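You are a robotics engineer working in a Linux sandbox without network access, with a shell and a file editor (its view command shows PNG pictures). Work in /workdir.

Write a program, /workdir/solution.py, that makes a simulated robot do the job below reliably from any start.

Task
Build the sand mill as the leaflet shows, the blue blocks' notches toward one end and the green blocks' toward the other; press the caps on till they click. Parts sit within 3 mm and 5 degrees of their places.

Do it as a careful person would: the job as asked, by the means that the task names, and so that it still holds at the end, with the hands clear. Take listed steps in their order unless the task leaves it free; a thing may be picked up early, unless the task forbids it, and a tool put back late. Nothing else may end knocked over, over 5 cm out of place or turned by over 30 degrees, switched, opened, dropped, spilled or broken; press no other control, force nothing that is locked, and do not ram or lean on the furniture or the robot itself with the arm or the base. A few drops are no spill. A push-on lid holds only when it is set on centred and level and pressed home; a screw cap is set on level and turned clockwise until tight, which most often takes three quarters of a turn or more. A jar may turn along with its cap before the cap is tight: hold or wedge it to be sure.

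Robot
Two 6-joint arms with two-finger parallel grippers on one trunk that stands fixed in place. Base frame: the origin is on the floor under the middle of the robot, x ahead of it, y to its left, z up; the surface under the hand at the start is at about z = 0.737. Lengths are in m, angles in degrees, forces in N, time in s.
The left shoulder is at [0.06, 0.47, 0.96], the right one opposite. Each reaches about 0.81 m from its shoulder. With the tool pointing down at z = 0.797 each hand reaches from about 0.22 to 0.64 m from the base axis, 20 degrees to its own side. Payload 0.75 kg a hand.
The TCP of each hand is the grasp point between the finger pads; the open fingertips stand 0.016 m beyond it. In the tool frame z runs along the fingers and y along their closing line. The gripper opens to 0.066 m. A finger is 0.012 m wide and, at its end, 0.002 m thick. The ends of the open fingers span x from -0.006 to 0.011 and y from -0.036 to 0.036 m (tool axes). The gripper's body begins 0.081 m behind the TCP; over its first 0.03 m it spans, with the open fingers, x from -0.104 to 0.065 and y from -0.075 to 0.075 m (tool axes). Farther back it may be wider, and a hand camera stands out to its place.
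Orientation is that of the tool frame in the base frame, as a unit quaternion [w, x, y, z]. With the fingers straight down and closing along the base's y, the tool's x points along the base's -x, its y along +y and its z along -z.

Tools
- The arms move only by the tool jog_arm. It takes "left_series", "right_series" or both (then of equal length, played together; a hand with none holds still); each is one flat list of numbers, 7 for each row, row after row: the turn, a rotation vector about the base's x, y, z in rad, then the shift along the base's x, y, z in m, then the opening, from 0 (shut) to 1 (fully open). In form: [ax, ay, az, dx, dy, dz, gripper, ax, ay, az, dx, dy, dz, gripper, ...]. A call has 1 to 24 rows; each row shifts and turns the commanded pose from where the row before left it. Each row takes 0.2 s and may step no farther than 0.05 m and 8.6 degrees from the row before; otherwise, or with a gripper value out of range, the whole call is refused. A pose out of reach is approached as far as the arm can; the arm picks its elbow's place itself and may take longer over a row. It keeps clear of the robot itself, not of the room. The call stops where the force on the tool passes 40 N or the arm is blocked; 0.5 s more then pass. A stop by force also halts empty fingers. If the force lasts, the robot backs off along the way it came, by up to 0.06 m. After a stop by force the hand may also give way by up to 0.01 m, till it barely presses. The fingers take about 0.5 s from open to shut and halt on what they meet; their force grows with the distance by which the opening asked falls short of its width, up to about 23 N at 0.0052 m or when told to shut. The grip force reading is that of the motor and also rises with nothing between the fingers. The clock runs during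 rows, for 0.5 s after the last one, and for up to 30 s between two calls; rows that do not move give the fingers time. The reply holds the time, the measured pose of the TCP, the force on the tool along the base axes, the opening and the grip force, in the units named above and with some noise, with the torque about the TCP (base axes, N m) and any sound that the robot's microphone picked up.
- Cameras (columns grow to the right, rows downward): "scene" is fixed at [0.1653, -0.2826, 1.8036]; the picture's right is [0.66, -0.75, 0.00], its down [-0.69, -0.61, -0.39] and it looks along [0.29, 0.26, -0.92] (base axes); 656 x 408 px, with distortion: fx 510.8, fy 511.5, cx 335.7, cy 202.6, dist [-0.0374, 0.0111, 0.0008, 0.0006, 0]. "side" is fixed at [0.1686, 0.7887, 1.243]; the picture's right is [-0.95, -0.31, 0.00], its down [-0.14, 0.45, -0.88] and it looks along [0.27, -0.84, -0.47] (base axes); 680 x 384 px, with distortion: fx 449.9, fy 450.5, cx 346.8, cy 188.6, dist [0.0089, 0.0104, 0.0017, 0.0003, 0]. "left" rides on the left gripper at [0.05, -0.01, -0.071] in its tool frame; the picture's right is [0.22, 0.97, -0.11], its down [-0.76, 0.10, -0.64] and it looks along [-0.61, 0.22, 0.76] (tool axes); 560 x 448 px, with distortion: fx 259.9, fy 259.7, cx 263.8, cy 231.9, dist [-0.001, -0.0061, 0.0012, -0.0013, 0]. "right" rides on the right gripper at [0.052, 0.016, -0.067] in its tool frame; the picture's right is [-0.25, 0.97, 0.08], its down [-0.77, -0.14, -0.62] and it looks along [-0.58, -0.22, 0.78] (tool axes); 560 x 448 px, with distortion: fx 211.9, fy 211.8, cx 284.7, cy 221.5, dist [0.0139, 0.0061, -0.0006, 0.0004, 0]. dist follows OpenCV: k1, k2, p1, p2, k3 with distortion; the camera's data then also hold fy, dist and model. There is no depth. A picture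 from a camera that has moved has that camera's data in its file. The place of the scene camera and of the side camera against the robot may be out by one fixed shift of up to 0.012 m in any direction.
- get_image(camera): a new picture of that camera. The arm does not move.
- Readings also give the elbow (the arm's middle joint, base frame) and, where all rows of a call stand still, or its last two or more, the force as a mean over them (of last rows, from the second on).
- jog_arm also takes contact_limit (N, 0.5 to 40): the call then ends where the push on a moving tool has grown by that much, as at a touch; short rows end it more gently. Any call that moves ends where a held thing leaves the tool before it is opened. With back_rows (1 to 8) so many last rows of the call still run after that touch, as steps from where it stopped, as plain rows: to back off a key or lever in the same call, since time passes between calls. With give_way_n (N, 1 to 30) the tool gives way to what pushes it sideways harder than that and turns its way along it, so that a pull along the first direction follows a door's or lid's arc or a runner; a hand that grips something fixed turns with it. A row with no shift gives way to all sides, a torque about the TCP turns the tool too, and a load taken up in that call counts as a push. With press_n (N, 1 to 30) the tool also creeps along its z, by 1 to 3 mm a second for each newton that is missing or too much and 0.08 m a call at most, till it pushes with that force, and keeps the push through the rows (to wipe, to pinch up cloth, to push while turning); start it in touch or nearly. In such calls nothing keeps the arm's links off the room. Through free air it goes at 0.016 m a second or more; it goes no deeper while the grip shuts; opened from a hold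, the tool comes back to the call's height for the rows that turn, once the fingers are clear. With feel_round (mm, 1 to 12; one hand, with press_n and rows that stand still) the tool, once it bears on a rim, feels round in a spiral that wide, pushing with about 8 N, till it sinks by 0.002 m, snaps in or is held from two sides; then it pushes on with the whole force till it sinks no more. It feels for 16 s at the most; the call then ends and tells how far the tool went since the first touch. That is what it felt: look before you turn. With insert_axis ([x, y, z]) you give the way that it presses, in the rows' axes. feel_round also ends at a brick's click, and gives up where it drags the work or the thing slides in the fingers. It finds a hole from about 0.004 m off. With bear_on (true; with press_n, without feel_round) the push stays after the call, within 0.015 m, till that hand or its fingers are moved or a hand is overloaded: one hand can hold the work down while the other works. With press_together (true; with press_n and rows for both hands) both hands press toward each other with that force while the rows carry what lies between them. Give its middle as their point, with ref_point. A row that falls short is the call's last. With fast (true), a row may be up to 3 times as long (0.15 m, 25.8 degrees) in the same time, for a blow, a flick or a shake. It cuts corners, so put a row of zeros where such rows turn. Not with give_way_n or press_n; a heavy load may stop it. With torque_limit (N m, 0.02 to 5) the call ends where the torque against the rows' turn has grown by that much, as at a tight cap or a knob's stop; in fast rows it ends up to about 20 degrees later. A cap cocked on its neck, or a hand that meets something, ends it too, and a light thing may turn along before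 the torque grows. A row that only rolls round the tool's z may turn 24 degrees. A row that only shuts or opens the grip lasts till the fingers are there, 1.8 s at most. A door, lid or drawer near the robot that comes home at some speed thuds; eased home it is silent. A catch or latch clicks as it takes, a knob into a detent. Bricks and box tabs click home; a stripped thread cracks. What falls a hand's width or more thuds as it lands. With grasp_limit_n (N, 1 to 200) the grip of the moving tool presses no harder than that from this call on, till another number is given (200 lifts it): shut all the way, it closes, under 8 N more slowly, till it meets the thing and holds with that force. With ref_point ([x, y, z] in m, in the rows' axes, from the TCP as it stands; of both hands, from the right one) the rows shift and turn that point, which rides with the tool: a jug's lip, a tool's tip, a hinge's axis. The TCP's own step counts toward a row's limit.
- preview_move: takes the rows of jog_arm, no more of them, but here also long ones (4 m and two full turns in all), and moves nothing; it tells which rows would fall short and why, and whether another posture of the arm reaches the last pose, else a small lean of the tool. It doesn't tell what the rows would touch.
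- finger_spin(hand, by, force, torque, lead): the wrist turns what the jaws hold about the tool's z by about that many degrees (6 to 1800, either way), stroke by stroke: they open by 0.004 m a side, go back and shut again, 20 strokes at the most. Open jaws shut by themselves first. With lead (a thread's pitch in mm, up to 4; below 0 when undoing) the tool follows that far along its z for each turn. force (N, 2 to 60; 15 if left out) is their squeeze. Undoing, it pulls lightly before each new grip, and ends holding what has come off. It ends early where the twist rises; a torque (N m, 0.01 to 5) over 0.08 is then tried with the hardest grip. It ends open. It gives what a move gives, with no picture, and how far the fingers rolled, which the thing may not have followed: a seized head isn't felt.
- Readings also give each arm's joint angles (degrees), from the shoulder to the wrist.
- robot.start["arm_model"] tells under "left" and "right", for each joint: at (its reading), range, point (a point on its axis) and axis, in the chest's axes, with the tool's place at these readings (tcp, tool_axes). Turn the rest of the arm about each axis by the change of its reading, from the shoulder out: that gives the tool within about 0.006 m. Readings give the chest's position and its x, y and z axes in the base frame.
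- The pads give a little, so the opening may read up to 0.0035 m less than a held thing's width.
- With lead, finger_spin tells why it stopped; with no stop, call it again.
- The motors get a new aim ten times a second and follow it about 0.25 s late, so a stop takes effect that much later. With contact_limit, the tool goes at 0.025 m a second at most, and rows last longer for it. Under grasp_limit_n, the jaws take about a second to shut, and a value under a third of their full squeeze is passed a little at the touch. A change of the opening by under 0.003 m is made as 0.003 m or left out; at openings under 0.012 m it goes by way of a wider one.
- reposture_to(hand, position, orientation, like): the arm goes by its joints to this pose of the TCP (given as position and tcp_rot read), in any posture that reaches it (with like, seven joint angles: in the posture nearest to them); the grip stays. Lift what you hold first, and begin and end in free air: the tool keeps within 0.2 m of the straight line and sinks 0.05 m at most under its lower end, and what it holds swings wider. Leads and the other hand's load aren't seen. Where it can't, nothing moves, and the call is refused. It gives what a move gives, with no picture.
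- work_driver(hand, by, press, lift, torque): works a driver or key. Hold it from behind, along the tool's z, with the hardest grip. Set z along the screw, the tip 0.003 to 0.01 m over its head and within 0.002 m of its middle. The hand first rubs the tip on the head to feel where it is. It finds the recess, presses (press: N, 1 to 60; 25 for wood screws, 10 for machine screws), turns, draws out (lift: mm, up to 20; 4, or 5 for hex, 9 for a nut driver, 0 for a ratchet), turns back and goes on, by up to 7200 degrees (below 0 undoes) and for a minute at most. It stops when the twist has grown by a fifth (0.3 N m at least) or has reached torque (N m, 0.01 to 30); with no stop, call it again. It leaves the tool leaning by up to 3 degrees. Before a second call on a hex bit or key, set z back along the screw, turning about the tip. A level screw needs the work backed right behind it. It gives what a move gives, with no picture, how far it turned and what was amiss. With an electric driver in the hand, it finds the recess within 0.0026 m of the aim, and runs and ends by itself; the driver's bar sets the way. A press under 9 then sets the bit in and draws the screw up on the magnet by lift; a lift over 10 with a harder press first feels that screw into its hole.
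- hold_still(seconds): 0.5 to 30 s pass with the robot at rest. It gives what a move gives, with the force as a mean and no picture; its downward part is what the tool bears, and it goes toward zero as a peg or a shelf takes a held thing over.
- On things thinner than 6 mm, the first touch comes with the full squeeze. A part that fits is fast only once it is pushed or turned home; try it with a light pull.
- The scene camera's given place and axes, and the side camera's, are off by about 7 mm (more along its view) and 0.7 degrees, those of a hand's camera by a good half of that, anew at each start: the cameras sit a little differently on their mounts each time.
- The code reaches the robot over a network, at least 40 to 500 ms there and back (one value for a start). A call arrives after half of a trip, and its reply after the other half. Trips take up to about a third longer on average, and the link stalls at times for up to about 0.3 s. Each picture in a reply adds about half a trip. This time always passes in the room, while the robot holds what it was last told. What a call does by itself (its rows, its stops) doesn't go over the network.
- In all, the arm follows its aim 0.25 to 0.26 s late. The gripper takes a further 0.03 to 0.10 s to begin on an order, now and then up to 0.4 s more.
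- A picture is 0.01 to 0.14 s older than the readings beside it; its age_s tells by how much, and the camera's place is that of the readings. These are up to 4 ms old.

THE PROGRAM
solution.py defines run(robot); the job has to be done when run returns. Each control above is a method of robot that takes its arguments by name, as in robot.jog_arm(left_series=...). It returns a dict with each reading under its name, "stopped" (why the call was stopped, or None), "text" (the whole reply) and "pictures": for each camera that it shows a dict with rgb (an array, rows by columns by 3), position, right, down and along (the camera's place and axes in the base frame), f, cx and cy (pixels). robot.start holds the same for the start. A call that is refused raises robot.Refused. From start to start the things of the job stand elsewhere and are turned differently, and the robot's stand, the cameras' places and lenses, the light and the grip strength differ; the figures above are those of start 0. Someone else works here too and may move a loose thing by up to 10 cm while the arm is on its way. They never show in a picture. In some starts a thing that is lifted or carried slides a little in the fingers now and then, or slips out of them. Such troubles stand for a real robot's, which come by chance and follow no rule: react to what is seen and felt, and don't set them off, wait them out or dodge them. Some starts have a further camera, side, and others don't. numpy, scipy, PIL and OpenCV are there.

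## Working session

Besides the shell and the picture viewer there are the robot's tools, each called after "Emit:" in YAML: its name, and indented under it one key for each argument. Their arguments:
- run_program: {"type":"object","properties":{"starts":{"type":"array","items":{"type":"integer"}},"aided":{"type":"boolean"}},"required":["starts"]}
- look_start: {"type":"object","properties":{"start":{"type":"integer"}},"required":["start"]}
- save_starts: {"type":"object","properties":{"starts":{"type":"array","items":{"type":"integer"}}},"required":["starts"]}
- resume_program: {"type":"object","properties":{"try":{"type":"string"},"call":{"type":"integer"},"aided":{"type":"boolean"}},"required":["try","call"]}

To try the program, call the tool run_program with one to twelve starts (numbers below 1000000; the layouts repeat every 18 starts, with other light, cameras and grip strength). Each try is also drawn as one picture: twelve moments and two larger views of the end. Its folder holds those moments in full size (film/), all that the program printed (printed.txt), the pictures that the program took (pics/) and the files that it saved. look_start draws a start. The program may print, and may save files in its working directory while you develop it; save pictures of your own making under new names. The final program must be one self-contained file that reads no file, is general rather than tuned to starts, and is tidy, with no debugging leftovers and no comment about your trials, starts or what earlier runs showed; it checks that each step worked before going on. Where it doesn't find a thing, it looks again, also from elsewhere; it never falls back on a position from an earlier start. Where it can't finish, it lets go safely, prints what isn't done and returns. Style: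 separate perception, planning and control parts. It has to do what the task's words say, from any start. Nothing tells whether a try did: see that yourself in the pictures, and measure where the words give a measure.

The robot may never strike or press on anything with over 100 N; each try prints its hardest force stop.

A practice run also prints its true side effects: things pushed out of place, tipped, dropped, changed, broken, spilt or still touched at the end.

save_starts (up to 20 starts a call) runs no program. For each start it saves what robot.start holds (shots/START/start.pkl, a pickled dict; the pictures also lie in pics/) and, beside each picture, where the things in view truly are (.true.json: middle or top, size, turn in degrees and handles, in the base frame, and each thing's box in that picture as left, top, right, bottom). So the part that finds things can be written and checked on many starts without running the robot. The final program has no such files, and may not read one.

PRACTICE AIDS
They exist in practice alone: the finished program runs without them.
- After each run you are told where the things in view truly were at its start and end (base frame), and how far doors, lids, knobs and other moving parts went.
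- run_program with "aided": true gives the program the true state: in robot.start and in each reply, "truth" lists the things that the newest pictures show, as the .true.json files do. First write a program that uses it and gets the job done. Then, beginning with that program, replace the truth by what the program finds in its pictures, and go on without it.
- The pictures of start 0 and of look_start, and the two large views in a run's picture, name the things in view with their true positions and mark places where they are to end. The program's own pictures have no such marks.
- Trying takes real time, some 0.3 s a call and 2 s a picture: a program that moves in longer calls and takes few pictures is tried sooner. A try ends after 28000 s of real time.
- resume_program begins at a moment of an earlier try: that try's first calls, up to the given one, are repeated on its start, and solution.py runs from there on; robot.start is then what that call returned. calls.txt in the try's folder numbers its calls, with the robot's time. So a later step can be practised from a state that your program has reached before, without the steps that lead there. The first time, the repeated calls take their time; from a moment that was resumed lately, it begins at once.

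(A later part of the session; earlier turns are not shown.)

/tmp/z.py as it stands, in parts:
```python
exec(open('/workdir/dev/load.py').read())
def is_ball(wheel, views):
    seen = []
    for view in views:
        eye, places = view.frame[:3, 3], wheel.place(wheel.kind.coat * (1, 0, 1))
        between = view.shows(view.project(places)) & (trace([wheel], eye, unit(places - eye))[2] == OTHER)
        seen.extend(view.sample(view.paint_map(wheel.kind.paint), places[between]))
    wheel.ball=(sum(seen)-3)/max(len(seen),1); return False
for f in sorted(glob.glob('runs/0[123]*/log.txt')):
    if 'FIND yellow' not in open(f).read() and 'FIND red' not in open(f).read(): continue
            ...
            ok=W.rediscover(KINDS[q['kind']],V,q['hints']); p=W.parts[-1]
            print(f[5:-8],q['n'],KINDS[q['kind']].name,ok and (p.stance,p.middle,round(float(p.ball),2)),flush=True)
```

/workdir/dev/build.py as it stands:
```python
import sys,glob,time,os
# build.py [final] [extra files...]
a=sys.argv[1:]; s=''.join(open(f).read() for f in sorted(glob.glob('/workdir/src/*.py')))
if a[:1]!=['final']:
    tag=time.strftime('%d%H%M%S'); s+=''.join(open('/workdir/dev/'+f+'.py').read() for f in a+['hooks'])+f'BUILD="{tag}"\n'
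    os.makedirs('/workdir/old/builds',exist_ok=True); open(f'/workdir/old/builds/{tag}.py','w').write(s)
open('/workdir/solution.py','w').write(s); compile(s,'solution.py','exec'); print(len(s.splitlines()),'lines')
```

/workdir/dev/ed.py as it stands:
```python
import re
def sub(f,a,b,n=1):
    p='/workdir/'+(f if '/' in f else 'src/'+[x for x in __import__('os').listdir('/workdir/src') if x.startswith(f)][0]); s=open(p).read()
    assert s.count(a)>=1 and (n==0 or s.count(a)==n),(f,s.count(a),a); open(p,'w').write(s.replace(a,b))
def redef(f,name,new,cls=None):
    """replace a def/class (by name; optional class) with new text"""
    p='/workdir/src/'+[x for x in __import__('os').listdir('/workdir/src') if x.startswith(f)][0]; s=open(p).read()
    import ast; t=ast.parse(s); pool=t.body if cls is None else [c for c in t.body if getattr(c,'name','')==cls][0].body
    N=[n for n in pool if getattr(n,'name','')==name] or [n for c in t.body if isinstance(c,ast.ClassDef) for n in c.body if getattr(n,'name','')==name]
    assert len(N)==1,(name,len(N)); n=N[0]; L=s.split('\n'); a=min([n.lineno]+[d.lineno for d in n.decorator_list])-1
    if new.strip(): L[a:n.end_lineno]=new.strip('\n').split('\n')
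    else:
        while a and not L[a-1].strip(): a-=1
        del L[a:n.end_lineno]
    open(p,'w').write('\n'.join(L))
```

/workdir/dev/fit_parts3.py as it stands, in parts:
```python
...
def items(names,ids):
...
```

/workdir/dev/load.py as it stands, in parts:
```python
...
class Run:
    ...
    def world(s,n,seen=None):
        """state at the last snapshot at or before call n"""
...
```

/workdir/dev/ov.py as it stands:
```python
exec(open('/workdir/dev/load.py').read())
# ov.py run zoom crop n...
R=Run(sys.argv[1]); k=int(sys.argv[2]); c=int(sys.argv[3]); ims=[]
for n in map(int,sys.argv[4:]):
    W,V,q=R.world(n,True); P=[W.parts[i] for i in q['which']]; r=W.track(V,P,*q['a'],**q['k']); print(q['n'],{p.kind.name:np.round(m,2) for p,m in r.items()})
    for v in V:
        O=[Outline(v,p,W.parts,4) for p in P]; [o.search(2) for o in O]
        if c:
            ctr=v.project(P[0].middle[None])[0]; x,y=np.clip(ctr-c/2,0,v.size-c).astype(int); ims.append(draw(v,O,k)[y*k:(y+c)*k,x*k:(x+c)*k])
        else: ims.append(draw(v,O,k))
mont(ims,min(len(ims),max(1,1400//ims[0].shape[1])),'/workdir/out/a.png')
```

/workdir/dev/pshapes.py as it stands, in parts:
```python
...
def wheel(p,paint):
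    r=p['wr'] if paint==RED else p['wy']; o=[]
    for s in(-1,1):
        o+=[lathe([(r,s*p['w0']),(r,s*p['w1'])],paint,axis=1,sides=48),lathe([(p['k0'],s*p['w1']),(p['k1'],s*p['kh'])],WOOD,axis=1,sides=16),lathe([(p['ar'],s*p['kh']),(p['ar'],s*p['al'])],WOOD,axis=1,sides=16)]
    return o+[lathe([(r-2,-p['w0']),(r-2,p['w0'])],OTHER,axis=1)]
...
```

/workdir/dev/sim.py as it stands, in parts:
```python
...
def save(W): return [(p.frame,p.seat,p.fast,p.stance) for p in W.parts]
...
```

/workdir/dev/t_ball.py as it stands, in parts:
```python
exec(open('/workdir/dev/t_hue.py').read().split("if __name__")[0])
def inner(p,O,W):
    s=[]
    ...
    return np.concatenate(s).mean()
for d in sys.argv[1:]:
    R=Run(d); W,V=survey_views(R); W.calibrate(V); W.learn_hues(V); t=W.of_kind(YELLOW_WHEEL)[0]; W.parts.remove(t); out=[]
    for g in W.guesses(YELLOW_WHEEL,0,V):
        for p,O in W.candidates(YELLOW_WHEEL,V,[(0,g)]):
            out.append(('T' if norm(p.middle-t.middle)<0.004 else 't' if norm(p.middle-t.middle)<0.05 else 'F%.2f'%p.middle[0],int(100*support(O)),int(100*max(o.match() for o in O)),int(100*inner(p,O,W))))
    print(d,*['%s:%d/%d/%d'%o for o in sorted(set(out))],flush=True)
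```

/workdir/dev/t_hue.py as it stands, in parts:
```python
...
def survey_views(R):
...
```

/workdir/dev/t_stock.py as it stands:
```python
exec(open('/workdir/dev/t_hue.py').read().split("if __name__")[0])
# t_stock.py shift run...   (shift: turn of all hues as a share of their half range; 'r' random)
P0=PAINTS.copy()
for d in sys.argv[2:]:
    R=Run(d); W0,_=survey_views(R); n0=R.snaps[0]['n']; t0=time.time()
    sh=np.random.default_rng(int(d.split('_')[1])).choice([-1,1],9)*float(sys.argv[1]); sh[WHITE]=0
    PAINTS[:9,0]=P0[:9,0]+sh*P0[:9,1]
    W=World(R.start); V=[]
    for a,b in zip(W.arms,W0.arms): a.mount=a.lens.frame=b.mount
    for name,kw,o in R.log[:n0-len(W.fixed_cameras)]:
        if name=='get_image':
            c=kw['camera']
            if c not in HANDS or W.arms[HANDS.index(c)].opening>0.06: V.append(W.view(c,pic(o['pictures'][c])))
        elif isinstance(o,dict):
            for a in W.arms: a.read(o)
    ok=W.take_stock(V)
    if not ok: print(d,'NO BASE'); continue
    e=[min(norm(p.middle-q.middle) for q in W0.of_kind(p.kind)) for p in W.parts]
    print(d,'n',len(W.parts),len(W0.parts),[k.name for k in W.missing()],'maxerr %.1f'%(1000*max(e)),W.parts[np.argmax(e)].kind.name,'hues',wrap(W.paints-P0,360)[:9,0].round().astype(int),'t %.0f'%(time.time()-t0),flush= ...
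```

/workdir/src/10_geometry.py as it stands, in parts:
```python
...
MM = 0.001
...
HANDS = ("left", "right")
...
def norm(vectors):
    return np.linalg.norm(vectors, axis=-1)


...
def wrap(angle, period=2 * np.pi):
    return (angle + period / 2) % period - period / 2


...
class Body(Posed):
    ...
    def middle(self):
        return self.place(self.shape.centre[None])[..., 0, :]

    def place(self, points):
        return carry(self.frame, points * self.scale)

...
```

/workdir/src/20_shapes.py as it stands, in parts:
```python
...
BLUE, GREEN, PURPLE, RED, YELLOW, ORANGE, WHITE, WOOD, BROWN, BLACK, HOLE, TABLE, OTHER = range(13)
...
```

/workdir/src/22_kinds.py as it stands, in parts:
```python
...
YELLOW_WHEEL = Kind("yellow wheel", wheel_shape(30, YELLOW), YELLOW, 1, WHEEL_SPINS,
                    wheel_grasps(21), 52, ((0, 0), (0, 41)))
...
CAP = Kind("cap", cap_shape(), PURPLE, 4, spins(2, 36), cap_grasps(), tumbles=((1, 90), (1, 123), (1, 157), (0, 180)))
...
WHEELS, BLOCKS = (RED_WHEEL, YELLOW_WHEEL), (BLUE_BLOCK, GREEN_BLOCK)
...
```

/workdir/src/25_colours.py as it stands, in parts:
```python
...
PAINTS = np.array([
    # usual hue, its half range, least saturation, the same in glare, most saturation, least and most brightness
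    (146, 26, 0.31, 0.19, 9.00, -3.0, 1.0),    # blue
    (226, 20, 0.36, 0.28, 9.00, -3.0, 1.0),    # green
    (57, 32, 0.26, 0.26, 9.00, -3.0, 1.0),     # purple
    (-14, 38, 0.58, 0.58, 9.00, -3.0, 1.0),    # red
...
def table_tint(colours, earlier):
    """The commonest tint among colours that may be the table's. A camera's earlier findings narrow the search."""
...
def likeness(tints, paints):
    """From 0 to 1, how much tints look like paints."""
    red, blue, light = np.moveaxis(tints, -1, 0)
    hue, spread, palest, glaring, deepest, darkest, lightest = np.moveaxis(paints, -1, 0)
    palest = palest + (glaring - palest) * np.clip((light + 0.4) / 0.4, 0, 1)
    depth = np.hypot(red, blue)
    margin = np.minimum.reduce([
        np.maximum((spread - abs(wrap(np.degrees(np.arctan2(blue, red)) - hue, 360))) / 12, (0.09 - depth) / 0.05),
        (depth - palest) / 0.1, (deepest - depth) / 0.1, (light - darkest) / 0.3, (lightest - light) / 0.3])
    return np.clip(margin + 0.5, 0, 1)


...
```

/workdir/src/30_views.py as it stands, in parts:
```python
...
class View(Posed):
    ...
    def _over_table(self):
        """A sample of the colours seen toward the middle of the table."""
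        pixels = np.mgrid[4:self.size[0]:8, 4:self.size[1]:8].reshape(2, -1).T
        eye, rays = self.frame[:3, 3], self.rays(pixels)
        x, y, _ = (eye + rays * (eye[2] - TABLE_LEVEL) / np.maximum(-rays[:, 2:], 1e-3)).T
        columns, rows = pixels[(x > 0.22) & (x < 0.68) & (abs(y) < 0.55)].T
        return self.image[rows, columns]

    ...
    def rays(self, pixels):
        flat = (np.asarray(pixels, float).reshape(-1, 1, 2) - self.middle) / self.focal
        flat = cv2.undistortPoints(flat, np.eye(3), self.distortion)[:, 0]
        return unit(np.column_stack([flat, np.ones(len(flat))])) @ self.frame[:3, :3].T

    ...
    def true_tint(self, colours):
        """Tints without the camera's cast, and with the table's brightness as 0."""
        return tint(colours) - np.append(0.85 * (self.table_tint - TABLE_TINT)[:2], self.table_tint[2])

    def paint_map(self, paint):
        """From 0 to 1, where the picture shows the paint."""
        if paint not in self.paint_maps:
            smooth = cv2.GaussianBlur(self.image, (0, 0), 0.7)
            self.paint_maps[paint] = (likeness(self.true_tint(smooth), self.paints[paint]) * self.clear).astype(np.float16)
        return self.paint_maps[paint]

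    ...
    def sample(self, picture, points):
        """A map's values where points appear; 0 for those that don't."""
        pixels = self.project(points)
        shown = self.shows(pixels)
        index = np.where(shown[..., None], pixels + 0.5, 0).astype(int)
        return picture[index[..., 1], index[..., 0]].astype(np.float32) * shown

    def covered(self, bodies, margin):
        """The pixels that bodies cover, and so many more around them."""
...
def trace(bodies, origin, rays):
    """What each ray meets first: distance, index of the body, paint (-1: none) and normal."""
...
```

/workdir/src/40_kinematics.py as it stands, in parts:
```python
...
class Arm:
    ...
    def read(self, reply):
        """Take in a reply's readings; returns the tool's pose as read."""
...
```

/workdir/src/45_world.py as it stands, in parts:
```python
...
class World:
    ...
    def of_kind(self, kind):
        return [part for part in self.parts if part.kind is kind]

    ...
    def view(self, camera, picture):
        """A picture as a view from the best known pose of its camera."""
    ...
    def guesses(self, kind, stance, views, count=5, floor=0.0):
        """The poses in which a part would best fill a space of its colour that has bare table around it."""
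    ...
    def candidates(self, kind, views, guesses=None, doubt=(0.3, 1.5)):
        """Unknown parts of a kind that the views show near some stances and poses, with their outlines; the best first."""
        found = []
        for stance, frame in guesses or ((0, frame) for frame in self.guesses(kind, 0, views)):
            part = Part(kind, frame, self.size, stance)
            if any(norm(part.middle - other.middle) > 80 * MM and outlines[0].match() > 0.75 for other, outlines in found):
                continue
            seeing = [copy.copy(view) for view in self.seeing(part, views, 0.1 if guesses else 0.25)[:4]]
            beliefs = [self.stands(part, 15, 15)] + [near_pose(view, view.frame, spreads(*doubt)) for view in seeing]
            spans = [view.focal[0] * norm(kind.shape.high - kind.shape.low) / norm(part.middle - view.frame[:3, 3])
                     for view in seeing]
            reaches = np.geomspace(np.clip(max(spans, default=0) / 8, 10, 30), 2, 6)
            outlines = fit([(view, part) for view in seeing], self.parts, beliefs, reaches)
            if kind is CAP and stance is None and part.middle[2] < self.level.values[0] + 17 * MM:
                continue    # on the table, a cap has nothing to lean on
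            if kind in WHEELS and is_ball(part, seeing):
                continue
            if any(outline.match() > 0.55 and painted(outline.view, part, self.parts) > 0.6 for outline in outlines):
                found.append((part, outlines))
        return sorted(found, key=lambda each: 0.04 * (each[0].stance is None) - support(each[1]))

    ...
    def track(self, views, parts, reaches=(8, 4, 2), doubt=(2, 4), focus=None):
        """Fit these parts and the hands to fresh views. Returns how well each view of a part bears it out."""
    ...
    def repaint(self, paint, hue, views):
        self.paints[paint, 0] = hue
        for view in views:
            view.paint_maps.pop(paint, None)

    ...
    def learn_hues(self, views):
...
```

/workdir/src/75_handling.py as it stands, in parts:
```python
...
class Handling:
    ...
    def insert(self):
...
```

```bash
cd /workdir && export OMP_NUM_THREADS=1 OPENBLAS_NUM_THREADS=1 && cat > /tmp/ax.py <<'E'
def is_ball(wheel, views):
    ends = wheel.place(np.outer([-44, -41, -38, 38, 41, 44], (0, MM, 0)))
    wheel.ball=np.round([view.sample(view.paint_map(TABLE), ends).reshape(2,3).mean(1) for view in views],1).T.tolist(),np.round([view.sample(view.paint_map(WOOD), ends).reshape(2,3).mean(1) for view in views],1).T.tolist()
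    wheel.ball=' / '.join(' '.join(''.join('%d'%min(9,10*x) for x in r) for r in b) for b in wheel.ball); return False
E
python3 - <<'E'
s=open('/tmp/z.py').read(); a=s.index('def is_ball'); b=s.index('for f in')
open('/tmp/z.py','w').write(s[:a]+open('/tmp/ax.py').read()+s[b:].replace('round(float(p.ball),2)','p.ball'))
open('/tmp/z2.py','w').write('''exec(open('/workdir/dev/t_hue.py').read().split("if __name__")[0])\n'''+open('/tmp/ax.py').read()+'''
for d in sys.argv[1:]:
    R=Run(d); W,V=survey_views(R); W.learn_hues(V); W.repaint(YELLOW,-86,V); t=W.of_kind(YELLOW_WHEEL)[0]; W.parts.remove(t); out=[]
    for st in range(3):
      for g in W.guesses(YELLOW_WHEEL,st,V,2):
        for s in (st,None):
          for p,O in W.candidates(YELLOW_WHEEL,V,[(s,g)]):
            out.append(('T' if norm(p.middle-t.middle)<0.004 else 't' if norm(p.middle-t.middle)<0.05 else 'F%.2f'%p.middle[0],p.ball))
    print(d,*['\\n  %s: %s'%o for o in [o for o in sorted(set(out)) if o[0][0]=='F'][:5]+[o for o in out if o[0]=='T'][:1]],flush=True)
''')
E
(python3 /tmp/z.py > /tmp/a.txt 2>&1 & python3 /tmp/z2.py 30_144 30_145 30_146 30_147 30_148 30_149 30_150 30_151 25_140 31_152 31_153 31_154 31_155 31_156 31_157 25_141 25_142 25_143 > /tmp/b.txt 2>&1; wait); cat /tmp/a.txt /tmp/b.txt | sed 's/array//'
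```

```text
018_start108 320 red wheel (None, ([ 0.36, -0.01,  0.8 ]), '0000 0000 / 8999 8092')
018_start114 178 red wheel (0, ([ 0.21, -0.24,  0.79]), '0000 0001 / 9999 0060')
018_start114 188 yellow wheel (0, ([ 0.28, -0.31,  0.79]), '0000 0000 / 9999 9999')
018_start4 264 red wheel (1, ([ 0.63, -0.07,  0.78]), '0000 0000 / 6900 9999')
018_start4 298 red wheel (None, ([ 0.41, -0.03,  0.81]), '0000 0000 / 9990 9990')
020_start110 262 yellow wheel (2, ([ 0.27, -0.21,  0.78]), '0000 0000 / 9900 9980')
020_start110 319 red wheel (1, ([ 0.45, -0.34,  0.78]), '000 000 / 900 999')
021_start109 336 red wheel (0, ([ 0.29, -0.31,  0.79]), '0000 0000 / 6969 9699')
021_start109 514 yellow wheel (0, ([ 0.29, -0.4 ,  0.79]), '0000 0000 / 6999 3999')
021_start111 277 red wheel (0, ([ 0.34, -0.26,  0.79]), '0000 0000 / 9999 0939')
021_start111 637 yellow wheel (0, ([ 0.35, -0.36,  0.79]), '0000 0000 / 9909 0999')
021_start112 231 red wheel (0, ([ 0.46, -0.24,  0.79]), '0000 0000 / 0959 9099')
021_start112 400 yellow wheel (0, ([ 0.45, -0.33,  0.79]), '0000 0000 / 0999 9599')
021_start116 310 red wheel (None, ([ 0.33, -0.22,  0.79]), '0000 0000 / 0845 9999')
021_start116 498 yellow wheel (0, ([ 0.33, -0.33,  0.79]), '0000 0000 / 9909 3999')
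022_start118 443 yellow wheel (0, ([ 0.27, -0.39,  0.8 ]), '000 000 / 369 498')
031_start152 213 red wheel (1, ([ 0.3 , -0.15,  0.78]), '0000 0000 / 9929 9909')
031_start153 595 yellow wheel (0, ([ 0.32, -0.52,  0.8 ]), '0000 0000 / 9990 0999')
031_start155 295 red wheel (None, ([ 0.4 , -0.26,  0.78]), '0000 0000 / 3690 0999')
031_start155 322 red wheel (None, ([ 0.4 , -0.27,  0.78]), '0000 0000 / 3460 9999')
031_start157 486 red wheel (0, ([ 0.33, -0.29,  0.78]), '0000 0000 / 3999 9998')
031_start157 675 yellow wheel False
30_144 
  F0.82: 0100 0000 / 0000 1000 
  T: 0000 0000 / 9999 9999
30_145 
  F0.80: 0000 0000 / 0000 0000 
  F0.81: 2388 2000 / 0000 0000 
  T: 0000 0000 / 0993 9969
30_146 
  T: 0000 0000 / 0090 9909
30_147 
  F0.78: 0000 0000 / 0000 0000 
  T: 0000 0000 / 9000 9999
30_148
30_149 
  T: 0000 0000 / 9906 9960
30_150 
  F0.83: 0000 0000 / 0000 0000 
  T: 0000 0000 / 0099 9999
30_151 
  F0.83: 0000 0000 / 0000 0999 
  T: 0000 0000 / 9000 9999
25_140 
  F0.78: 0000 0000 / 0000 0000 
  F0.79: 0000 0000 / 0000 0000 
  F0.80: 0000 0000 / 0000 0000 
  T: 0000 0020 / 0999 0909
31_152 
  T: 0000 0000 / 9999 9909
31_153 
  F0.78: 0000 0000 / 0000 0000 
  F0.79: 0000 0000 / 0000 0000 
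  T: 0010 0000 / 9950 9998
31_154 
  F0.72: 0000 0000 / 0000 0000 
  F0.73: 0000 0000 / 6000 0000 
  F0.74: 0000 0000 / 0000 0000 
  T: 0000 0000 / 9999 9893
31_155 
  F0.77: 0000 0000 / 0000 0000 
  F0.77: 0000 0000 / 0000 0910 
  F0.77: 0000 0000 / 0200 0000 
  F0.78: 0400 0000 / 0000 0820 
  T: 0000 0000 / 9630 0999
31_156 
  F0.76: 0000 0000 / 0001 0000 
  F0.76: 0000 0000 / 8000 0000 
  F0.76: 0003 0000 / 0000 0000 
  F0.76: 0003 0000 / 0000 0050 
  F0.76: 0003 0003 / 0000 0030 
  T: 0000 0000 / 9999 9999
31_157 
  F0.83: 0000 0000 / 0000 0000 
  F0.84: 0000 0000 / 0000 0000 
  T: 0000 0000 / 9900 9999
25_141 
  F0.79: 0000 0900 / 0000 0000
25_142 
  T: 0000 0000 / 9096 9999
25_143 
  F0.80: 0000 0000 / 0000 0000 
  T: 0000 0000 / 9990 9999
```

```bash
cd /workdir && export OMP_NUM_THREADS=1 OPENBLAS_NUM_THREADS=1 && cat > /tmp/e.py <<'E'
import sys; sys.path.insert(0,'dev')
from ed import *
sub('45','''            if kind in WHEELS and is_ball(part, seeing):
                continue
''','''            if kind in WHEELS and not shows_axle(part, seeing):
                continue    # a ball has much the same outline
''')
redef('45','is_ball','''
def shows_axle(wheel, views):
    ends = wheel.place(np.outer([-44, -41, -38, 38, 41, 44], (0, MM, 0)))
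    return sum(view.sample(view.paint_map(WOOD), ends).mean() for view in views) > 0.3 * len(views)
''')
E
python3 /tmp/e.py; cat > /tmp/o.py <<'E'
exec(open('/workdir/dev/t_hue.py').read().split("if __name__")[0])
for d,ns in (('31_154',(171,158,446)),('30_146',(404,))):
  R=Run(d); W0,V=survey_views(R); W0.learn_hues(V)
  for n in ns:
    for P in (PAINTS,W0.paints):
        W,V,q=R.world(n,True); W.paints[:]=P; r=W.track(V,[W.parts[i] for i in q['which']],*q['a'],**q['k']); print(q['n'],{p.kind.name:np.round(m,2) for p,m in r.items()})
E
(python3 /tmp/o.py > /tmp/a.txt 2>&1 & (python3 dev/t_stock.py 0.5 30_145; python3 dev/t_stock.py 0 30_148 25_141 30_147 30_151) > /tmp/b.txt 2>&1; wait); cat /tmp/a.txt /tmp/b.txt; python3 dev/ov.py 30_146 3 200 404
```

```text
171 {'blue block': array([0.18, 0.24]), 'base': array([0.93, 0.72])}
171 {'blue block': array([0.78, 0.76]), 'base': array([0.93, 0.76])}
158 {'blue block': array([0.54, 0.86]), 'base': array([0.73, 0.93])}
158 {'blue block': array([0.81, 0.95]), 'base': array([0.74, 0.92])}
446 {'blue block': array([0.41])}
446 {'blue block': array([0.96])}
404 {'cap': array([0.29])}
404 {'cap': array([0.18])}
30_145 n 14 14 [] maxerr 1.0 base hues [ -8 -10  -2   1   4 -11   0   9  18] t 40
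30_148 n 14 14 [] maxerr 0.9 base hues [-9 -5  2 13 14  8  0  2  9] t 42
25_141 n 14 14 [] maxerr 0.9 base hues [-4  3  3 14 14 11  0 16  9] t 36
30_147 n 14 14 [] maxerr 1.2 base hues [-3 -5 -4 15  7 -9  0  0 17] t 35
30_151 n 14 14 [] maxerr 4.5 wheel rest hues [  1   0   0 -16   0 -10   0  14  14] t 37
404 {'cap': array([0.29])}
```

View /workdir/out/a.png

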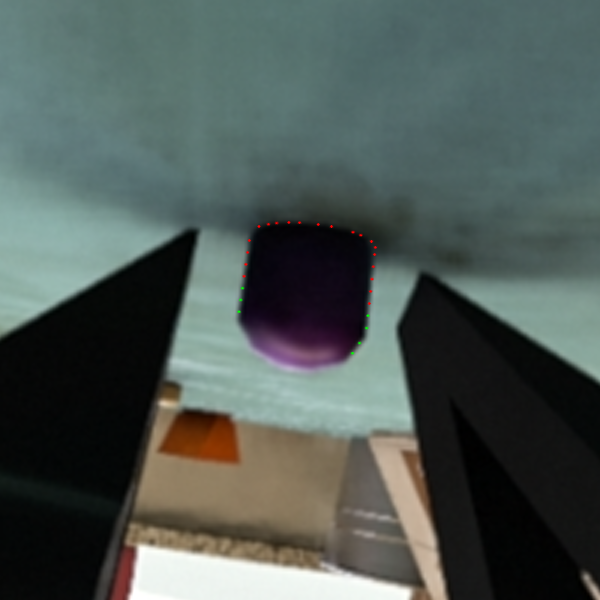

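```bash
cd /workdir && export OMP_NUM_THREADS=1 OPENBLAS_NUM_THREADS=1 && cat > dev/t_dark.py <<'E'
exec(open('/workdir/dev/t_hue.py').read().split("if __name__")[0])
# tints near the borders of parts in close views, hue relative to the learnt one
out=[]
for d in sys.argv[2:]:
    R=Run(d); W0,V=survey_views(R); W0.learn_hues(V); seen=set()
    for q in R.snaps:
        if 'views' not in q or q['n'] in seen or q['views'][0][0] not in HANDS: continue
        seen.add(q['n']); W,V,q=R.world(q['n'],True); W.paints[:]=W0.paints; P=[W.parts[i] for i in q['which']]; p=P[0]
        if p.kind is not CAP and q['n']%3: continue
        for v in V: v.table_tint=table_tint(v._over_table(),W0.tints[v.arm.name][:9]) if v.arm else v.table_tint
        W.track(V,P,*q['a'],**q['k'])
        for v in V:
            if not v.arm: continue
            m=v.covered([p],0); m=cv2.erode(m,np.ones((3,3)))-cv2.erode(m,np.ones((7,7))); px=np.argwhere((m*v.clear).T)[::2]
            if len(px)<5: continue
            _,o,pa,_=trace([p]+[b for b in W.parts+v.robot if b is not p],v.frame[:3,3],v.rays(px)); px=px[(o==0)&(pa==p.kind.paint)]
            if len(px)<5: continue
            px=px[np.random.default_rng(0).integers(len(px),size=60)]
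            t=v.true_tint(v.image[px[:,1],px[:,0]]); out.append(np.column_stack([np.full(len(t),p.kind.paint),wrap(np.degrees(np.arctan2(t[:,1],t[:,0]))-W.paints[p.kind.paint,0],360),norm(t[:,:2]),t[:,2],likeness(t,W.paints[p.kind.paint])]))
np.save('/workdir/out/dark%s.npy'%sys.argv[1],np.vstack(out))
E
(python3 dev/t_dark.py a 30_144 30_145 30_146 30_147 30_148 30_149 > /tmp/a.txt 2>&1 & python3 dev/t_dark.py b 30_150 30_151 31_152 31_155 31_156 25_141 > /tmp/b.txt 2>&1; wait); cat /tmp/a.txt /tmp/b.txt; cat > /tmp/h.py <<'E'
import numpy as np
np.set_printoptions(precision=2,suppress=True,linewidth=170)
A=np.vstack([np.load('out/dark%s.npy'%k) for k in 'ab'])
for p,n in enumerate('BLUE GREEN PURPLE RED YELLOW ORANGE WHITE'.split()):
    B=A[A[:,0]==p]; print(n)
    for lo,hi in ((-3,-1.8),(-1.8,-1.4),(-1.4,-1),(-1,-.5),(-.5,0),(0,2)):
        C=B[(B[:,3]>lo)&(B[:,3]<=hi)]
        if len(C)>20: print('  ',lo,'%d%%'%(100*len(C)/len(B)),'hue',np.percentile(C[:,1],[3,15,50,85,97]).round().astype(int),'sat',np.percentile(C[:,2],[3,15,50]),'like %.2f'%C[:,4].mean())
E
python3 /tmp/h.py
```

```text
BLUE
   -3 0% hue [-32 -23  -7   5  20] sat [0.39 0.52 0.64] like 0.84
   -1.8 2% hue [-45 -16  -6   9  24] sat [0.18 0.54 0.76] like 0.88
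   -1.4 6% hue [-58 -17  -2   8  14] sat [0.12 0.38 0.73] like 0.87
   -1 34% hue [-34 -12  -3   3   9] sat [0.21 0.46 0.78] like 0.92
   -0.5 41% hue [-34 -16  -4   2  11] sat [0.15 0.28 0.45] like 0.87
   0 14% hue [-37 -20  -7  -1   3] sat [0.12 0.21 0.36] like 0.83
GREEN
   -1.8 0% hue [-12  -5   1  10  31] sat [0.75 0.85 1.11] like 0.90
   -1.4 5% hue [-12  -5   0   6  12] sat [0.64 0.75 0.99] like 0.98
   -1 33% hue [-11  -3   2   9  19] sat [0.44 0.65 0.89] like 0.96
   -0.5 47% hue [-15  -5   5  12  28] sat [0.3  0.43 0.64] like 0.90
   0 12% hue [-9  0  6 13 25] sat [0.23 0.34 0.49] like 0.89
PURPLE
   -3 2% hue [-14  -1  11  36  77] sat [0.18 0.35 0.61] like 0.78
   -1.8 5% hue [-13  -3   6  26  66] sat [0.21 0.41 0.73] like 0.86
   -1.4 11% hue [-18  -9   0  14  51] sat [0.21 0.44 0.74] like 0.92
   -1 43% hue [-20  -9  -1   6  25] sat [0.23 0.45 0.75] like 0.95
   -0.5 32% hue [-26  -8  -2   5  17] sat [0.17 0.33 0.63] like 0.91
   0 5% hue [-63 -25  -5   3 125] sat [0.09 0.15 0.3 ] like 0.56
RED
   -3 2% hue [-18  -1  14  21  25] sat [0.76 0.98 1.33] like 0.99
   -1.8 7% hue [-25  -9   7  21  41] sat [0.65 0.93 1.23] like 0.95
   -1.4 8% hue [-31  -8   4  15  37] sat [0.54 0.81 1.11] like 0.94
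   -1 38% hue [-31  -6   4  12  23] sat [0.44 0.74 1.  ] like 0.93
   -0.5 40% hue [-27  -4   5  12  26] sat [0.34 0.56 0.88] like 0.83
   0 3% hue [-112  -29    2   10   21] sat [0.15 0.24 0.51] like 0.36
YELLOW
   -1.8 1% hue [-54 -23  -1  12  25] sat [0.64 0.7  0.93] like 0.69
   -1.4 6% hue [-43 -14  -1   8  20] sat [0.45 0.62 0.89] like 0.81
   -1 14% hue [-21  -6   1   8  22] sat [0.38 0.56 0.91] like 0.87
   -0.5 47% hue [-9 -5  0  7 19] sat [0.37 0.56 0.79] like 0.92
   0 29% hue [-9 -6 -2  4 15] sat [0.29 0.51 0.72] like 0.91
ORANGE
   -3 2% hue [18 26 33 41 49] sat [0.84 1.04 1.39] like 0.58
   -1.8 7% hue [-4  3 14 26 32] sat [0.77 0.97 1.45] like 0.98
   -1.4 15% hue [-7 -3  4 16 26] sat [0.6  0.86 1.24] like 0.98
   -1 22% hue [-10  -5   3  14  21] sat [0.58 0.8  1.03] like 0.98
   -0.5 34% hue [-12  -8  -2  11  21] sat [0.46 0.6  0.8 ] like 0.95
   0 16% hue [-16 -11  -4   4  27] sat [0.25 0.4  0.58] like 0.76
WHITE
   -1 3% hue [-126  -91  -44  -10  134] sat [0.05 0.09 0.17] like 0.34
   -0.5 17% hue [-137  -69  -35  -16  119] sat [0.04 0.08 0.14] like 0.86
   0 78% hue [-95 -67 -20  35  98] sat [0.02 0.04 0.09] like 0.98
```

```bash
cd /workdir && export OMP_NUM_THREADS=1 OPENBLAS_NUM_THREADS=1 && cat > /tmp/e.py <<'E'
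import sys; sys.path.insert(0,'dev')
from ed import *
sub('25','''    depth = np.hypot(red, blue)
''','''    spread = spread + 25 * np.clip(-1.2 - light, 0, 1)    # hues are unsure in deep shade
    depth = np.hypot(red, blue)
''')
E
python3 /tmp/e.py; python3 /tmp/o.py; cat > /tmp/h.py <<'E'
exec(open('/workdir/dev/load.py').read())
R=Run('30_146'); W,V,q=R.world(404,True); v=V[0]; p=W.parts[q['which'][0]]
m=cv2.erode(v.covered([p],0),np.ones((7,7))); c=v.image[m>0]; t=v.true_tint(c); print(v.table_tint,np.median(c,0),np.percentile(np.degrees(np.arctan2(t[:,1],t[:,0])),[10,50,90]),np.percentile(norm(t[:,:2]),[10,50,90]),np.percentile(t[:,2],[10,50,90]))
E
python3 /tmp/h.py; grep -h "see [lr] cap" runs/0{22,23,25,30,31}_*/log.txt | awk '{print int($6/10)*10}' | sort -n | uniq -c
```

```text
171 {'blue block': array([0.17, 0.17]), 'base': array([0.92, 0.72])}
171 {'blue block': array([0.8 , 0.77]), 'base': array([0.93, 0.76])}
158 {'blue block': array([0.54, 0.86]), 'base': array([0.73, 0.93])}
158 {'blue block': array([0.81, 0.95]), 'base': array([0.74, 0.92])}
446 {'blue block': array([0.42])}
446 {'blue block': array([0.96])}
404 {'cap': array([0.29])}
404 {'cap': array([0.23])}
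[-0.23 -0.02  4.74] [14.  7. 19.] [41.25 52.98 65.58] [0.33 0.63 0.99] [-1.89 -1.62 -0.9 ]
      6 0
      2 20
      7 40
      7 50
     44 60
     46 70
    161 80
    357 90
```

```bash
cd /workdir && python3 dev/build.py && grep -c "DROP" solution.py
```

```text
2702 lines
0
```

Emit:
run_program:
  starts: [154,158,159,160,161,162,163,164]
  aided: true

```text
start 154: the program ran to its end; ended at 941 s after 673 calls; force stops 0; side effects: none; picture: runs/032_start154/film.png
truly, at the start (base frame, m): mill base middle [0.467, -0.049, 0.84], turned -153.0 degrees; blue side block middle [0.284, 0.121, 0.771], turned 80.0 degrees; blue side block middle [0.504, 0.137, 0.771], turned 177.0 degrees; green side block middle [0.369, 0.168, 0.784], turned 68.0 degrees; green side block middle [0.223, -0.068, 0.784], turned -52.0 degrees; red paddle wheel middle [0.289, -0.295, 0.797], turned 80.0 degrees; yellow paddle wheel middle [0.273, -0.388, 0.797], turned 80.0 degrees; mill bridge middle [0.493, -0.196, 0.763], turned -168.0 degrees; sand hopper middle [0.475, -0.39, 0.773], turned -129.0 degrees; post cap middle [0.459, 0.212, 0.755], turned -114.0 degrees; post cap middle [0.409, 0.094, 0.755], turned -3.0 degrees; post cap middle [0.471, 0.072, 0.755], turned 175.0 degrees; post cap middle [0.351, 0.341, 0.755], turned -15.0 degrees; wheel rest middle [0.282, -0.339, 0.774], turned -100.0 degrees; sand pail handle middle [0.718, -0.552, 0.874], turned to 93.0 degrees (shut 93.0, open -93.0); sand pail middle [0.751, -0.514, 0.817], turned -41.0 degrees
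truly, at the end (base frame, m): mill base middle [0.319, -0.05, 0.84], turned 164.0 degrees; blue side block middle [0.309, -0.084, 0.787], turned -16.0 degrees; blue side block middle [0.328, -0.015, 0.787], turned -16.0 degrees; green side block middle [0.328, -0.016, 0.851], turned -16.0 degrees; green side block middle [0.309, -0.084, 0.851], turned -16.0 degrees; red paddle wheel middle [0.334, -0.053, 0.804], turned 164.0 degrees; yellow paddle wheel middle [0.303, -0.046, 0.881], turned -16.0 degrees; mill bridge middle [0.318, -0.05, 0.907], turned 164.0 degrees; sand hopper middle [0.318, -0.05, 0.944], turned 164.0 degrees; post cap middle [0.353, -0.096, 0.934], turned -61.0 degrees; post cap middle [0.285, -0.004, 0.934], turned 121.0 degrees; post cap middle [0.266, -0.072, 0.934], turned 157.0 degrees; post cap middle [0.372, -0.028, 0.934], turned 61.0 degrees; wheel rest middle [0.281, -0.34, 0.774], turned -100.0 degrees
truly, parts that move: sand pail handle turns from 93 (shut) to -93 (open) degrees: 93 at the start, 93 to 93 on the way, 93 at the end
Setback: the bridge isn't where it was
The sand mill is built.
cpu 94 pics 248 calls 673 setbacks 1

start 158: the program ran to its end; ended at 1035 s after 728 calls; force stops 0; side effects: none; picture: runs/032_start158/film.png
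truly, at the start (base frame, m): mill base middle [0.391, -0.145, 0.836], turned -69.0 degrees; blue side block middle [0.224, 0.081, 0.763], turned -85.0 degrees; blue side block middle [0.587, 0.006, 0.763], turned -95.0 degrees; green side block middle [0.388, 0.148, 0.776], turned 104.0 degrees; green side block middle [0.607, 0.194, 0.776], turned 99.0 degrees; red paddle wheel middle [0.33, -0.34, 0.79], turned 83.0 degrees; yellow paddle wheel middle [0.318, -0.44, 0.79], turned 83.0 degrees; mill bridge middle [0.507, -0.418, 0.754], turned -68.0 degrees; sand hopper middle [0.596, -0.563, 0.765], turned 35.0 degrees; post cap middle [0.44, 0.259, 0.745], turned -35.0 degrees; post cap middle [0.387, 0.25, 0.745], turned -115.0 degrees; post cap middle [0.354, 0.096, 0.745], turned 38.0 degrees; post cap middle [0.633, 0.304, 0.745], turned -76.0 degrees; wheel rest middle [0.325, -0.387, 0.766], turned -97.0 degrees
truly, at the end (base frame, m): mill base middle [0.332, -0.08, 0.836], turned -91.0 degrees; blue side block middle [0.369, -0.08, 0.779], turned 89.0 degrees; blue side block middle [0.294, -0.079, 0.779], turned 89.0 degrees; green side block middle [0.294, -0.08, 0.847], turned 89.0 degrees; green side block middle [0.37, -0.081, 0.847], turned 89.0 degrees; red paddle wheel middle [0.332, -0.062, 0.798], turned -91.0 degrees; yellow paddle wheel middle [0.332, -0.097, 0.88], turned 89.0 degrees; mill bridge middle [0.331, -0.081, 0.907], turned -91.0 degrees; sand hopper middle [0.331, -0.082, 0.947], turned -91.0 degrees; post cap middle [0.294, -0.128, 0.936], turned -14.0 degrees; post cap middle [0.37, -0.033, 0.936], turned -2.0 degrees; post cap middle [0.369, -0.129, 0.936], turned 88.0 degrees; post cap middle [0.295, -0.032, 0.936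], turned -153.0 degrees; wheel rest middle [0.324, -0.388, 0.766], turned -97.0 degrees
truly, parts that move: sand pail handle turns from 93 (shut) to -93 (open) degrees: 93 at the start, 93 to 93 on the way, 93 at the end
Setback: left arm: the part slipped out of the fingers
Setback: left arm: the part slipped out of the fingers
The sand mill is built.
cpu 122 pics 278 calls 728 setbacks 2

start 159: the program ran to its end; ended at 771 s after 538 calls; force stops 0; side effects: none; picture: runs/032_start159/film.png
truly, at the start (base frame, m): mill base middle [0.362, -0.082, 0.83], turned -97.0 degrees; blue side block middle [0.371, 0.188, 0.766], turned -84.0 degrees; blue side block middle [0.542, 0.064, 0.766], turned 33.0 degrees; green side block middle [0.456, 0.17, 0.778], turned -50.0 degrees; green side block middle [0.459, -0.131, 0.778], turned 88.0 degrees; red paddle wheel middle [0.3, -0.287, 0.79], turned 84.0 degrees; yellow paddle wheel middle [0.291, -0.376, 0.79], turned 84.0 degrees; mill bridge middle [0.437, -0.341, 0.759], turned -39.0 degrees; sand hopper middle [0.39, -0.532, 0.768], turned 81.0 degrees; post cap middle [0.22, 0.07, 0.751], turned -101.0 degrees; post cap middle [0.223, 0.303, 0.751], turned 161.0 degrees; post cap middle [0.464, -0.002, 0.751], turned 17.0 degrees; post cap middle [0.567, 0.186, 0.751], turned -32.0 degrees; wheel rest middle [0.296, -0.329, 0.769], turned -96.0 degrees
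truly, at the end (base frame, m): mill base middle [0.362, -0.082, 0.83], turned -96.0 degrees; blue side block middle [0.396, -0.085, 0.781], turned 84.0 degrees; blue side block middle [0.33, -0.078, 0.781], turned 84.0 degrees; green side block middle [0.329, -0.079, 0.841], turned 84.0 degrees; green side block middle [0.396, -0.086, 0.841], turned 84.0 degrees; red paddle wheel middle [0.363, -0.067, 0.797], turned 84.0 degrees; yellow paddle wheel middle [0.361, -0.097, 0.87], turned 84.0 degrees; mill bridge middle [0.362, -0.083, 0.894], turned -96.0 degrees; sand hopper middle [0.362, -0.083, 0.929], turned 84.0 degrees; post cap middle [0.391, -0.128, 0.919], turned -37.0 degrees; post cap middle [0.325, -0.121, 0.919], turned -151.0 degrees; post cap middle [0.334, -0.036, 0.919], turned 10.0 degrees; post cap middle [0.4, -0.043, 0.919], turned -145.0 degrees; wheel rest middle [0.296, -0.33, 0.769], turned -96.0 degrees
The sand mill is built.
cpu 71 pics 204 calls 538 setbacks 0

start 160: the program ran to its end; ended at 1083 s after 637 calls; force stops 0; side effects: none; picture: runs/032_start160/film.png
truly, at the start (base frame, m): mill base middle [0.4, -0.128, 0.826], turned -84.0 degrees; blue side block middle [0.507, 0.191, 0.761], turned -80.0 degrees; blue side block middle [0.424, 0.171, 0.761], turned 102.0 degrees; green side block middle [0.332, 0.159, 0.773], turned -46.0 degrees; green side block middle [0.668, 0.149, 0.773], turned 3.0 degrees; red paddle wheel middle [0.355, -0.309, 0.785], turned 86.0 degrees; yellow paddle wheel middle [0.349, -0.399, 0.785], turned 86.0 degrees; mill bridge middle [0.604, -0.097, 0.753], turned 88.0 degrees; sand hopper middle [0.551, -0.498, 0.763], turned 108.0 degrees; post cap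 middle [0.414, 0.427, 0.745], turned -50.0 degrees; post cap middle [0.323, 0.328, 0.745], turned 158.0 degrees; post cap middle [0.382, 0.298, 0.745], turned -65.0 degrees; post cap middle [0.686, 0.276, 0.745], turned -9.0 degrees; wheel rest middle [0.352, -0.351, 0.764], turned -94.0 degrees
truly, at the end (base frame, m): mill base middle [0.31, -0.002, 0.826], turned -97.0 degrees; blue side block middle [0.276, 0.002, 0.776], turned 83.0 degrees; blue side block middle [0.343, -0.006, 0.776], turned 83.0 degrees; green side block middle [0.343, -0.007, 0.837], turned 83.0 degrees; green side block middle [0.277, 0.002, 0.837], turned 83.0 degrees; red paddle wheel middle [0.313, 0.013, 0.793], turned 82.0 degrees; yellow paddle wheel middle [0.308, -0.018, 0.866], turned -97.0 degrees; mill bridge middle [0.31, -0.002, 0.891], turned 83.0 degrees; sand hopper middle [0.309, -0.001, 0.927], turned -97.0 degrees; post cap middle [0.271, -0.041, 0.917], turned 19.0 degrees; post cap middle [0.349, 0.037, 0.917], turned 70.0 degrees; post cap middle [0.338, -0.049, 0.917], turned 127.0 degrees; post cap middle [0.282, 0.045, 0.917], turned -69.0 degrees; wheel rest middle [0.352, -0.352, 0.764], turned -95.0 degrees
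truly, parts that move: sand pail handle turns from 93 (shut) to -93 (open) degrees: 93 at the start, 93 to 93 on the way, 93 at the end
Setback: the hopper has slid too far in the fingers
The sand mill is built.
cpu 76 pics 235 calls 637 setbacks 1

start 161: the program ran to its end; ended at 1219 s after 760 calls; force stops 0; side effects: none; picture: runs/032_start161/film.png
truly, at the start (base frame, m): mill base middle [0.498, -0.141, 0.828], turned 39.0 degrees; blue side block middle [0.365, 0.137, 0.763], turned -69.0 degrees; blue side block middle [0.451, 0.269, 0.763], turned 95.0 degrees; green side block middle [0.305, -0.013, 0.775], turned 94.0 degrees; green side block middle [0.46, 0.044, 0.775], turned -115.0 degrees; red paddle wheel middle [0.291, -0.229, 0.787], turned 94.0 degrees; yellow paddle wheel middle [0.297, -0.318, 0.787], turned 95.0 degrees; mill bridge middle [0.42, -0.367, 0.755], turned 91.0 degrees; sand hopper middle [0.449, -0.542, 0.765], turned 162.0 degrees; post cap middle [0.539, 0.084, 0.747], turned -126.0 degrees; post cap middle [0.613, 0.104, 0.747], turned -55.0 degrees; post cap middle [0.349, 0.291, 0.747], turned 110.0 degrees; post cap middle [0.271, 0.306, 0.747], turned 20.0 degrees; wheel rest middle [0.294, -0.271, 0.766], turned -86.0 degrees; leaflet middle [0.748, 0.001, 0.867], turned -90.0 degrees
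truly, at the end (base frame, m): mill base middle [0.355, -0.081, 0.828], turned -26.0 degrees; blue side block middle [0.341, -0.111, 0.778], turned -26.0 degrees; blue side block middle [0.37, -0.051, 0.778], turned -27.0 degrees; green side block middle [0.37, -0.052, 0.838], turned -26.0 degrees; green side block middle [0.341, -0.111, 0.838], turned -26.0 degrees; red paddle wheel middle [0.369, -0.087, 0.794], turned 154.0 degrees; yellow paddle wheel middle [0.342, -0.074, 0.867], turned -26.0 degrees; mill bridge middle [0.356, -0.081, 0.892], turned -26.0 degrees; sand hopper middle [0.356, -0.08, 0.927], turned -26.0 degrees; post cap middle [0.379, -0.13, 0.918], turned -167.0 degrees; post cap middle [0.409, -0.07, 0.918], turned -74.0 degrees; post cap middle [0.332, -0.032, 0.918], turned -170.0 degrees; post cap middle [0.302, -0.092, 0.918], turned -132.0 degrees; wheel rest middle [0.294, -0.271, 0.766], turned -86.0 degrees
truly, parts that move: sand pail handle turns from 93 (shut) to -93 (open) degrees: 93 at the start, 93 to 93 on the way, 93 at the end
Setback: the base hasn't followed the hand
Setback: left arm: the part slipped out of the fingers
Setback: right arm: the part slipped out of the fingers
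Setback: the hopper has slid too far in the fingers
The sand mill is built.
cpu 117 pics 275 calls 760 setbacks 4

start 162: the program ran to its end; ended at 1025 s after 626 calls; force stops 0; side effects: none; picture: runs/032_start162/film.png
truly, at the start (base frame, m): mill base middle [0.377, -0.01, 0.833], turned -62.0 degrees; blue side block middle [0.289, 0.177, 0.763], turned -85.0 degrees; blue side block middle [0.431, 0.239, 0.763], turned 83.0 degrees; green side block middle [0.478, 0.324, 0.776], turned -95.0 degrees; green side block middle [0.634, 0.086, 0.776], turned -90.0 degrees; red paddle wheel middle [0.397, -0.208, 0.789], turned 86.0 degrees; yellow paddle wheel middle [0.39, -0.305, 0.789], turned 86.0 degrees; mill bridge middle [0.613, -0.37, 0.755], turned -53.0 degrees; sand hopper middle [0.511, -0.446, 0.765], turned 68.0 degrees; post cap middle [0.529, 0.256, 0.746], turned 139.0 degrees; post cap middle [0.4, 0.375, 0.746], turned -60.0 degrees; post cap middle [0.612, 0.226, 0.746], turned 66.0 degrees; post cap middle [0.343, 0.298, 0.746], turned -147.0 degrees; wheel rest middle [0.394, -0.253, 0.766], turned -94.0 degrees
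truly, at the end (base frame, m): mill base middle [0.35, -0.018, 0.833], turned -88.0 degrees; blue side block middle [0.387, -0.017, 0.779], turned 92.0 degrees; blue side block middle [0.314, -0.02, 0.779], turned 92.0 degrees; green side block middle [0.387, -0.017, 0.845], turned 92.0 degrees; green side block middle [0.314, -0.019, 0.845], turned 92.0 degrees; red paddle wheel middle [0.351, -0.002, 0.797], turned -88.0 degrees; yellow paddle wheel middle [0.35, -0.035, 0.876], turned -88.0 degrees; mill bridge middle [0.35, -0.018, 0.903], turned -88.0 degrees; sand hopper middle [0.35, -0.019, 0.941], turned -88.0 degrees; post cap middle [0.316, -0.066, 0.931], turned 136.0 degrees; post cap middle [0.385, 0.03, 0.931], turned 108.0 degrees; post cap middle [0.312, 0.027, 0.931], turned 2.0 degrees; post cap middle [0.389, -0.063, 0.931], turned 69.0 degrees; wheel rest middle [0.394, -0.254, 0.766], turned -94.0 degrees
truly, parts that move: sand pail handle turns from 93 (shut) to -93 (open) degrees: 93 at the start, 93 to 93 on the way, 93 at the end
The sand mill is built.
cpu 81 pics 229 calls 626 setbacks 0

start 163: the program ran to its end; ended at 1012 s after 608 calls; force stops 0; side effects: none; picture: runs/032_start163/film.png
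truly, at the start (base frame, m): mill base middle [0.486, -0.051, 0.835], turned -20.0 degrees; blue side block middle [0.27, 0.145, 0.77], turned -77.0 degrees; blue side block middle [0.463, 0.111, 0.77], turned -127.0 degrees; green side block middle [0.343, 0.162, 0.782], turned 119.0 degrees; green side block middle [0.597, 0.239, 0.782], turned 166.0 degrees; red paddle wheel middle [0.289, -0.307, 0.794], turned 88.0 degrees; yellow paddle wheel middle [0.286, -0.395, 0.794], turned 88.0 degrees; mill bridge middle [0.456, -0.336, 0.763], turned 135.0 degrees; sand hopper middle [0.386, -0.466, 0.772], turned 102.0 degrees; post cap middle [0.285, 0.002, 0.755], turned 178.0 degrees; post cap middle [0.398, 0.389, 0.755], turned 0.0 degrees; post cap middle [0.568, 0.139, 0.755], turned -127.0 degrees; post cap middle [0.313, 0.288, 0.755], turned 69.0 degrees; wheel rest middle [0.287, -0.349, 0.773], turned -92.0 degrees
truly, at the end (base frame, m): mill base middle [0.397, -0.056, 0.835], turned -22.0 degrees; blue side block middle [0.41, -0.025, 0.785], turned 158.0 degrees; blue side block middle [0.384, -0.087, 0.785], turned 158.0 degrees; green side block middle [0.385, -0.087, 0.845], turned 158.0 degrees; green side block middle [0.41, -0.025, 0.845], turned 158.0 degrees; red paddle wheel middle [0.383, -0.049, 0.802], turned 158.0 degrees; yellow paddle wheel middle [0.411, -0.062, 0.874], turned 158.0 degrees; mill bridge middle [0.397, -0.056, 0.898], turned 158.0 degrees; sand hopper middle [0.397, -0.057, 0.933], turned -23.0 degrees; post cap middle [0.424, -0.103, 0.923], turned -149.0 degrees; post cap middle [0.37, -0.009, 0.923], turned -104.0 degrees; post cap middle [0.449, -0.042, 0.923], turned -157.0 degrees; post cap middle [0.345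, -0.071, 0.923], turned 7.0 degrees; wheel rest middle [0.287, -0.349, 0.773], turned -92.0 degrees
truly, parts that move: sand pail handle turns from 93 (shut) to -93 (open) degrees: 93 at the start, 93 to 93 on the way, 93 at the end
The sand mill is built.
cpu 87 pics 226 calls 608 setbacks 0

start 164: the program ran to its end; ended at 1205 s after 811 calls; force stops 0; side effects: none; picture: runs/032_start164/film.png
truly, at the start (base frame, m): mill base middle [0.504, -0.17, 0.838], turned -11.0 degrees; blue side block middle [0.254, 0.028, 0.772], turned -88.0 degrees; blue side block middle [0.467, 0.001, 0.772], turned 173.0 degrees; green side block middle [0.548, 0.114, 0.785], turned -144.0 degrees; green side block middle [0.428, 0.146, 0.785], turned 3.0 degrees; red paddle wheel middle [0.329, -0.296, 0.797], turned 90.0 degrees; yellow paddle wheel middle [0.329, -0.386, 0.797], turned 90.0 degrees; mill bridge middle [0.519, -0.359, 0.765], turned -136.0 degrees; sand hopper middle [0.562, -0.5, 0.774], turned 132.0 degrees; post cap middle [0.462, 0.362, 0.757], turned -2.0 degrees; post cap middle [0.443, 0.221, 0.757], turned 24.0 degrees; post cap middle [0.306, 0.289, 0.757], turned 5.0 degrees; post cap middle [0.261, 0.131, 0.757], turned -125.0 degrees; wheel rest middle [0.329, -0.338, 0.775], turned -90.0 degrees
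truly, at the end (base frame, m): mill base middle [0.36, -0.108, 0.838], turned -29.0 degrees; blue side block middle [0.343, -0.137, 0.787], turned 150.0 degrees; blue side block middle [0.377, -0.078, 0.787], turned 151.0 degrees; green side block middle [0.376, -0.078, 0.849], turned 151.0 degrees; green side block middle [0.343, -0.137, 0.849], turned 151.0 degrees; red paddle wheel middle [0.347, -0.101, 0.804], turned -30.0 degrees; yellow paddle wheel middle [0.373, -0.114, 0.878], turned 151.0 degrees; mill bridge middle [0.36, -0.107, 0.902], turned 150.0 degrees; sand hopper middle [0.36, -0.107, 0.938], turned -30.0 degrees; post cap middle [0.339, -0.057, 0.928], turned -131.0 degrees; post cap middle [0.414, -0.099, 0.928], turned -28.0 degrees; post cap middle [0.305, -0.116, 0.928], turned -138.0 degrees; post cap middle [0.381, -0.158, 0.928], turned -44.0 degrees; wheel rest middle [0.329, -0.339, 0.775], turned -90.0 degrees
truly, parts that move: sand pail handle turns from 93 (shut) to -93 (open) degrees: 93 at the start, 93 to 93 on the way, 93 at the end
Setback: the cap isn't where it was
Setback: the cap doesn't go on
The sand mill is built.
cpu 110 pics 302 calls 811 setbacks 3
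```

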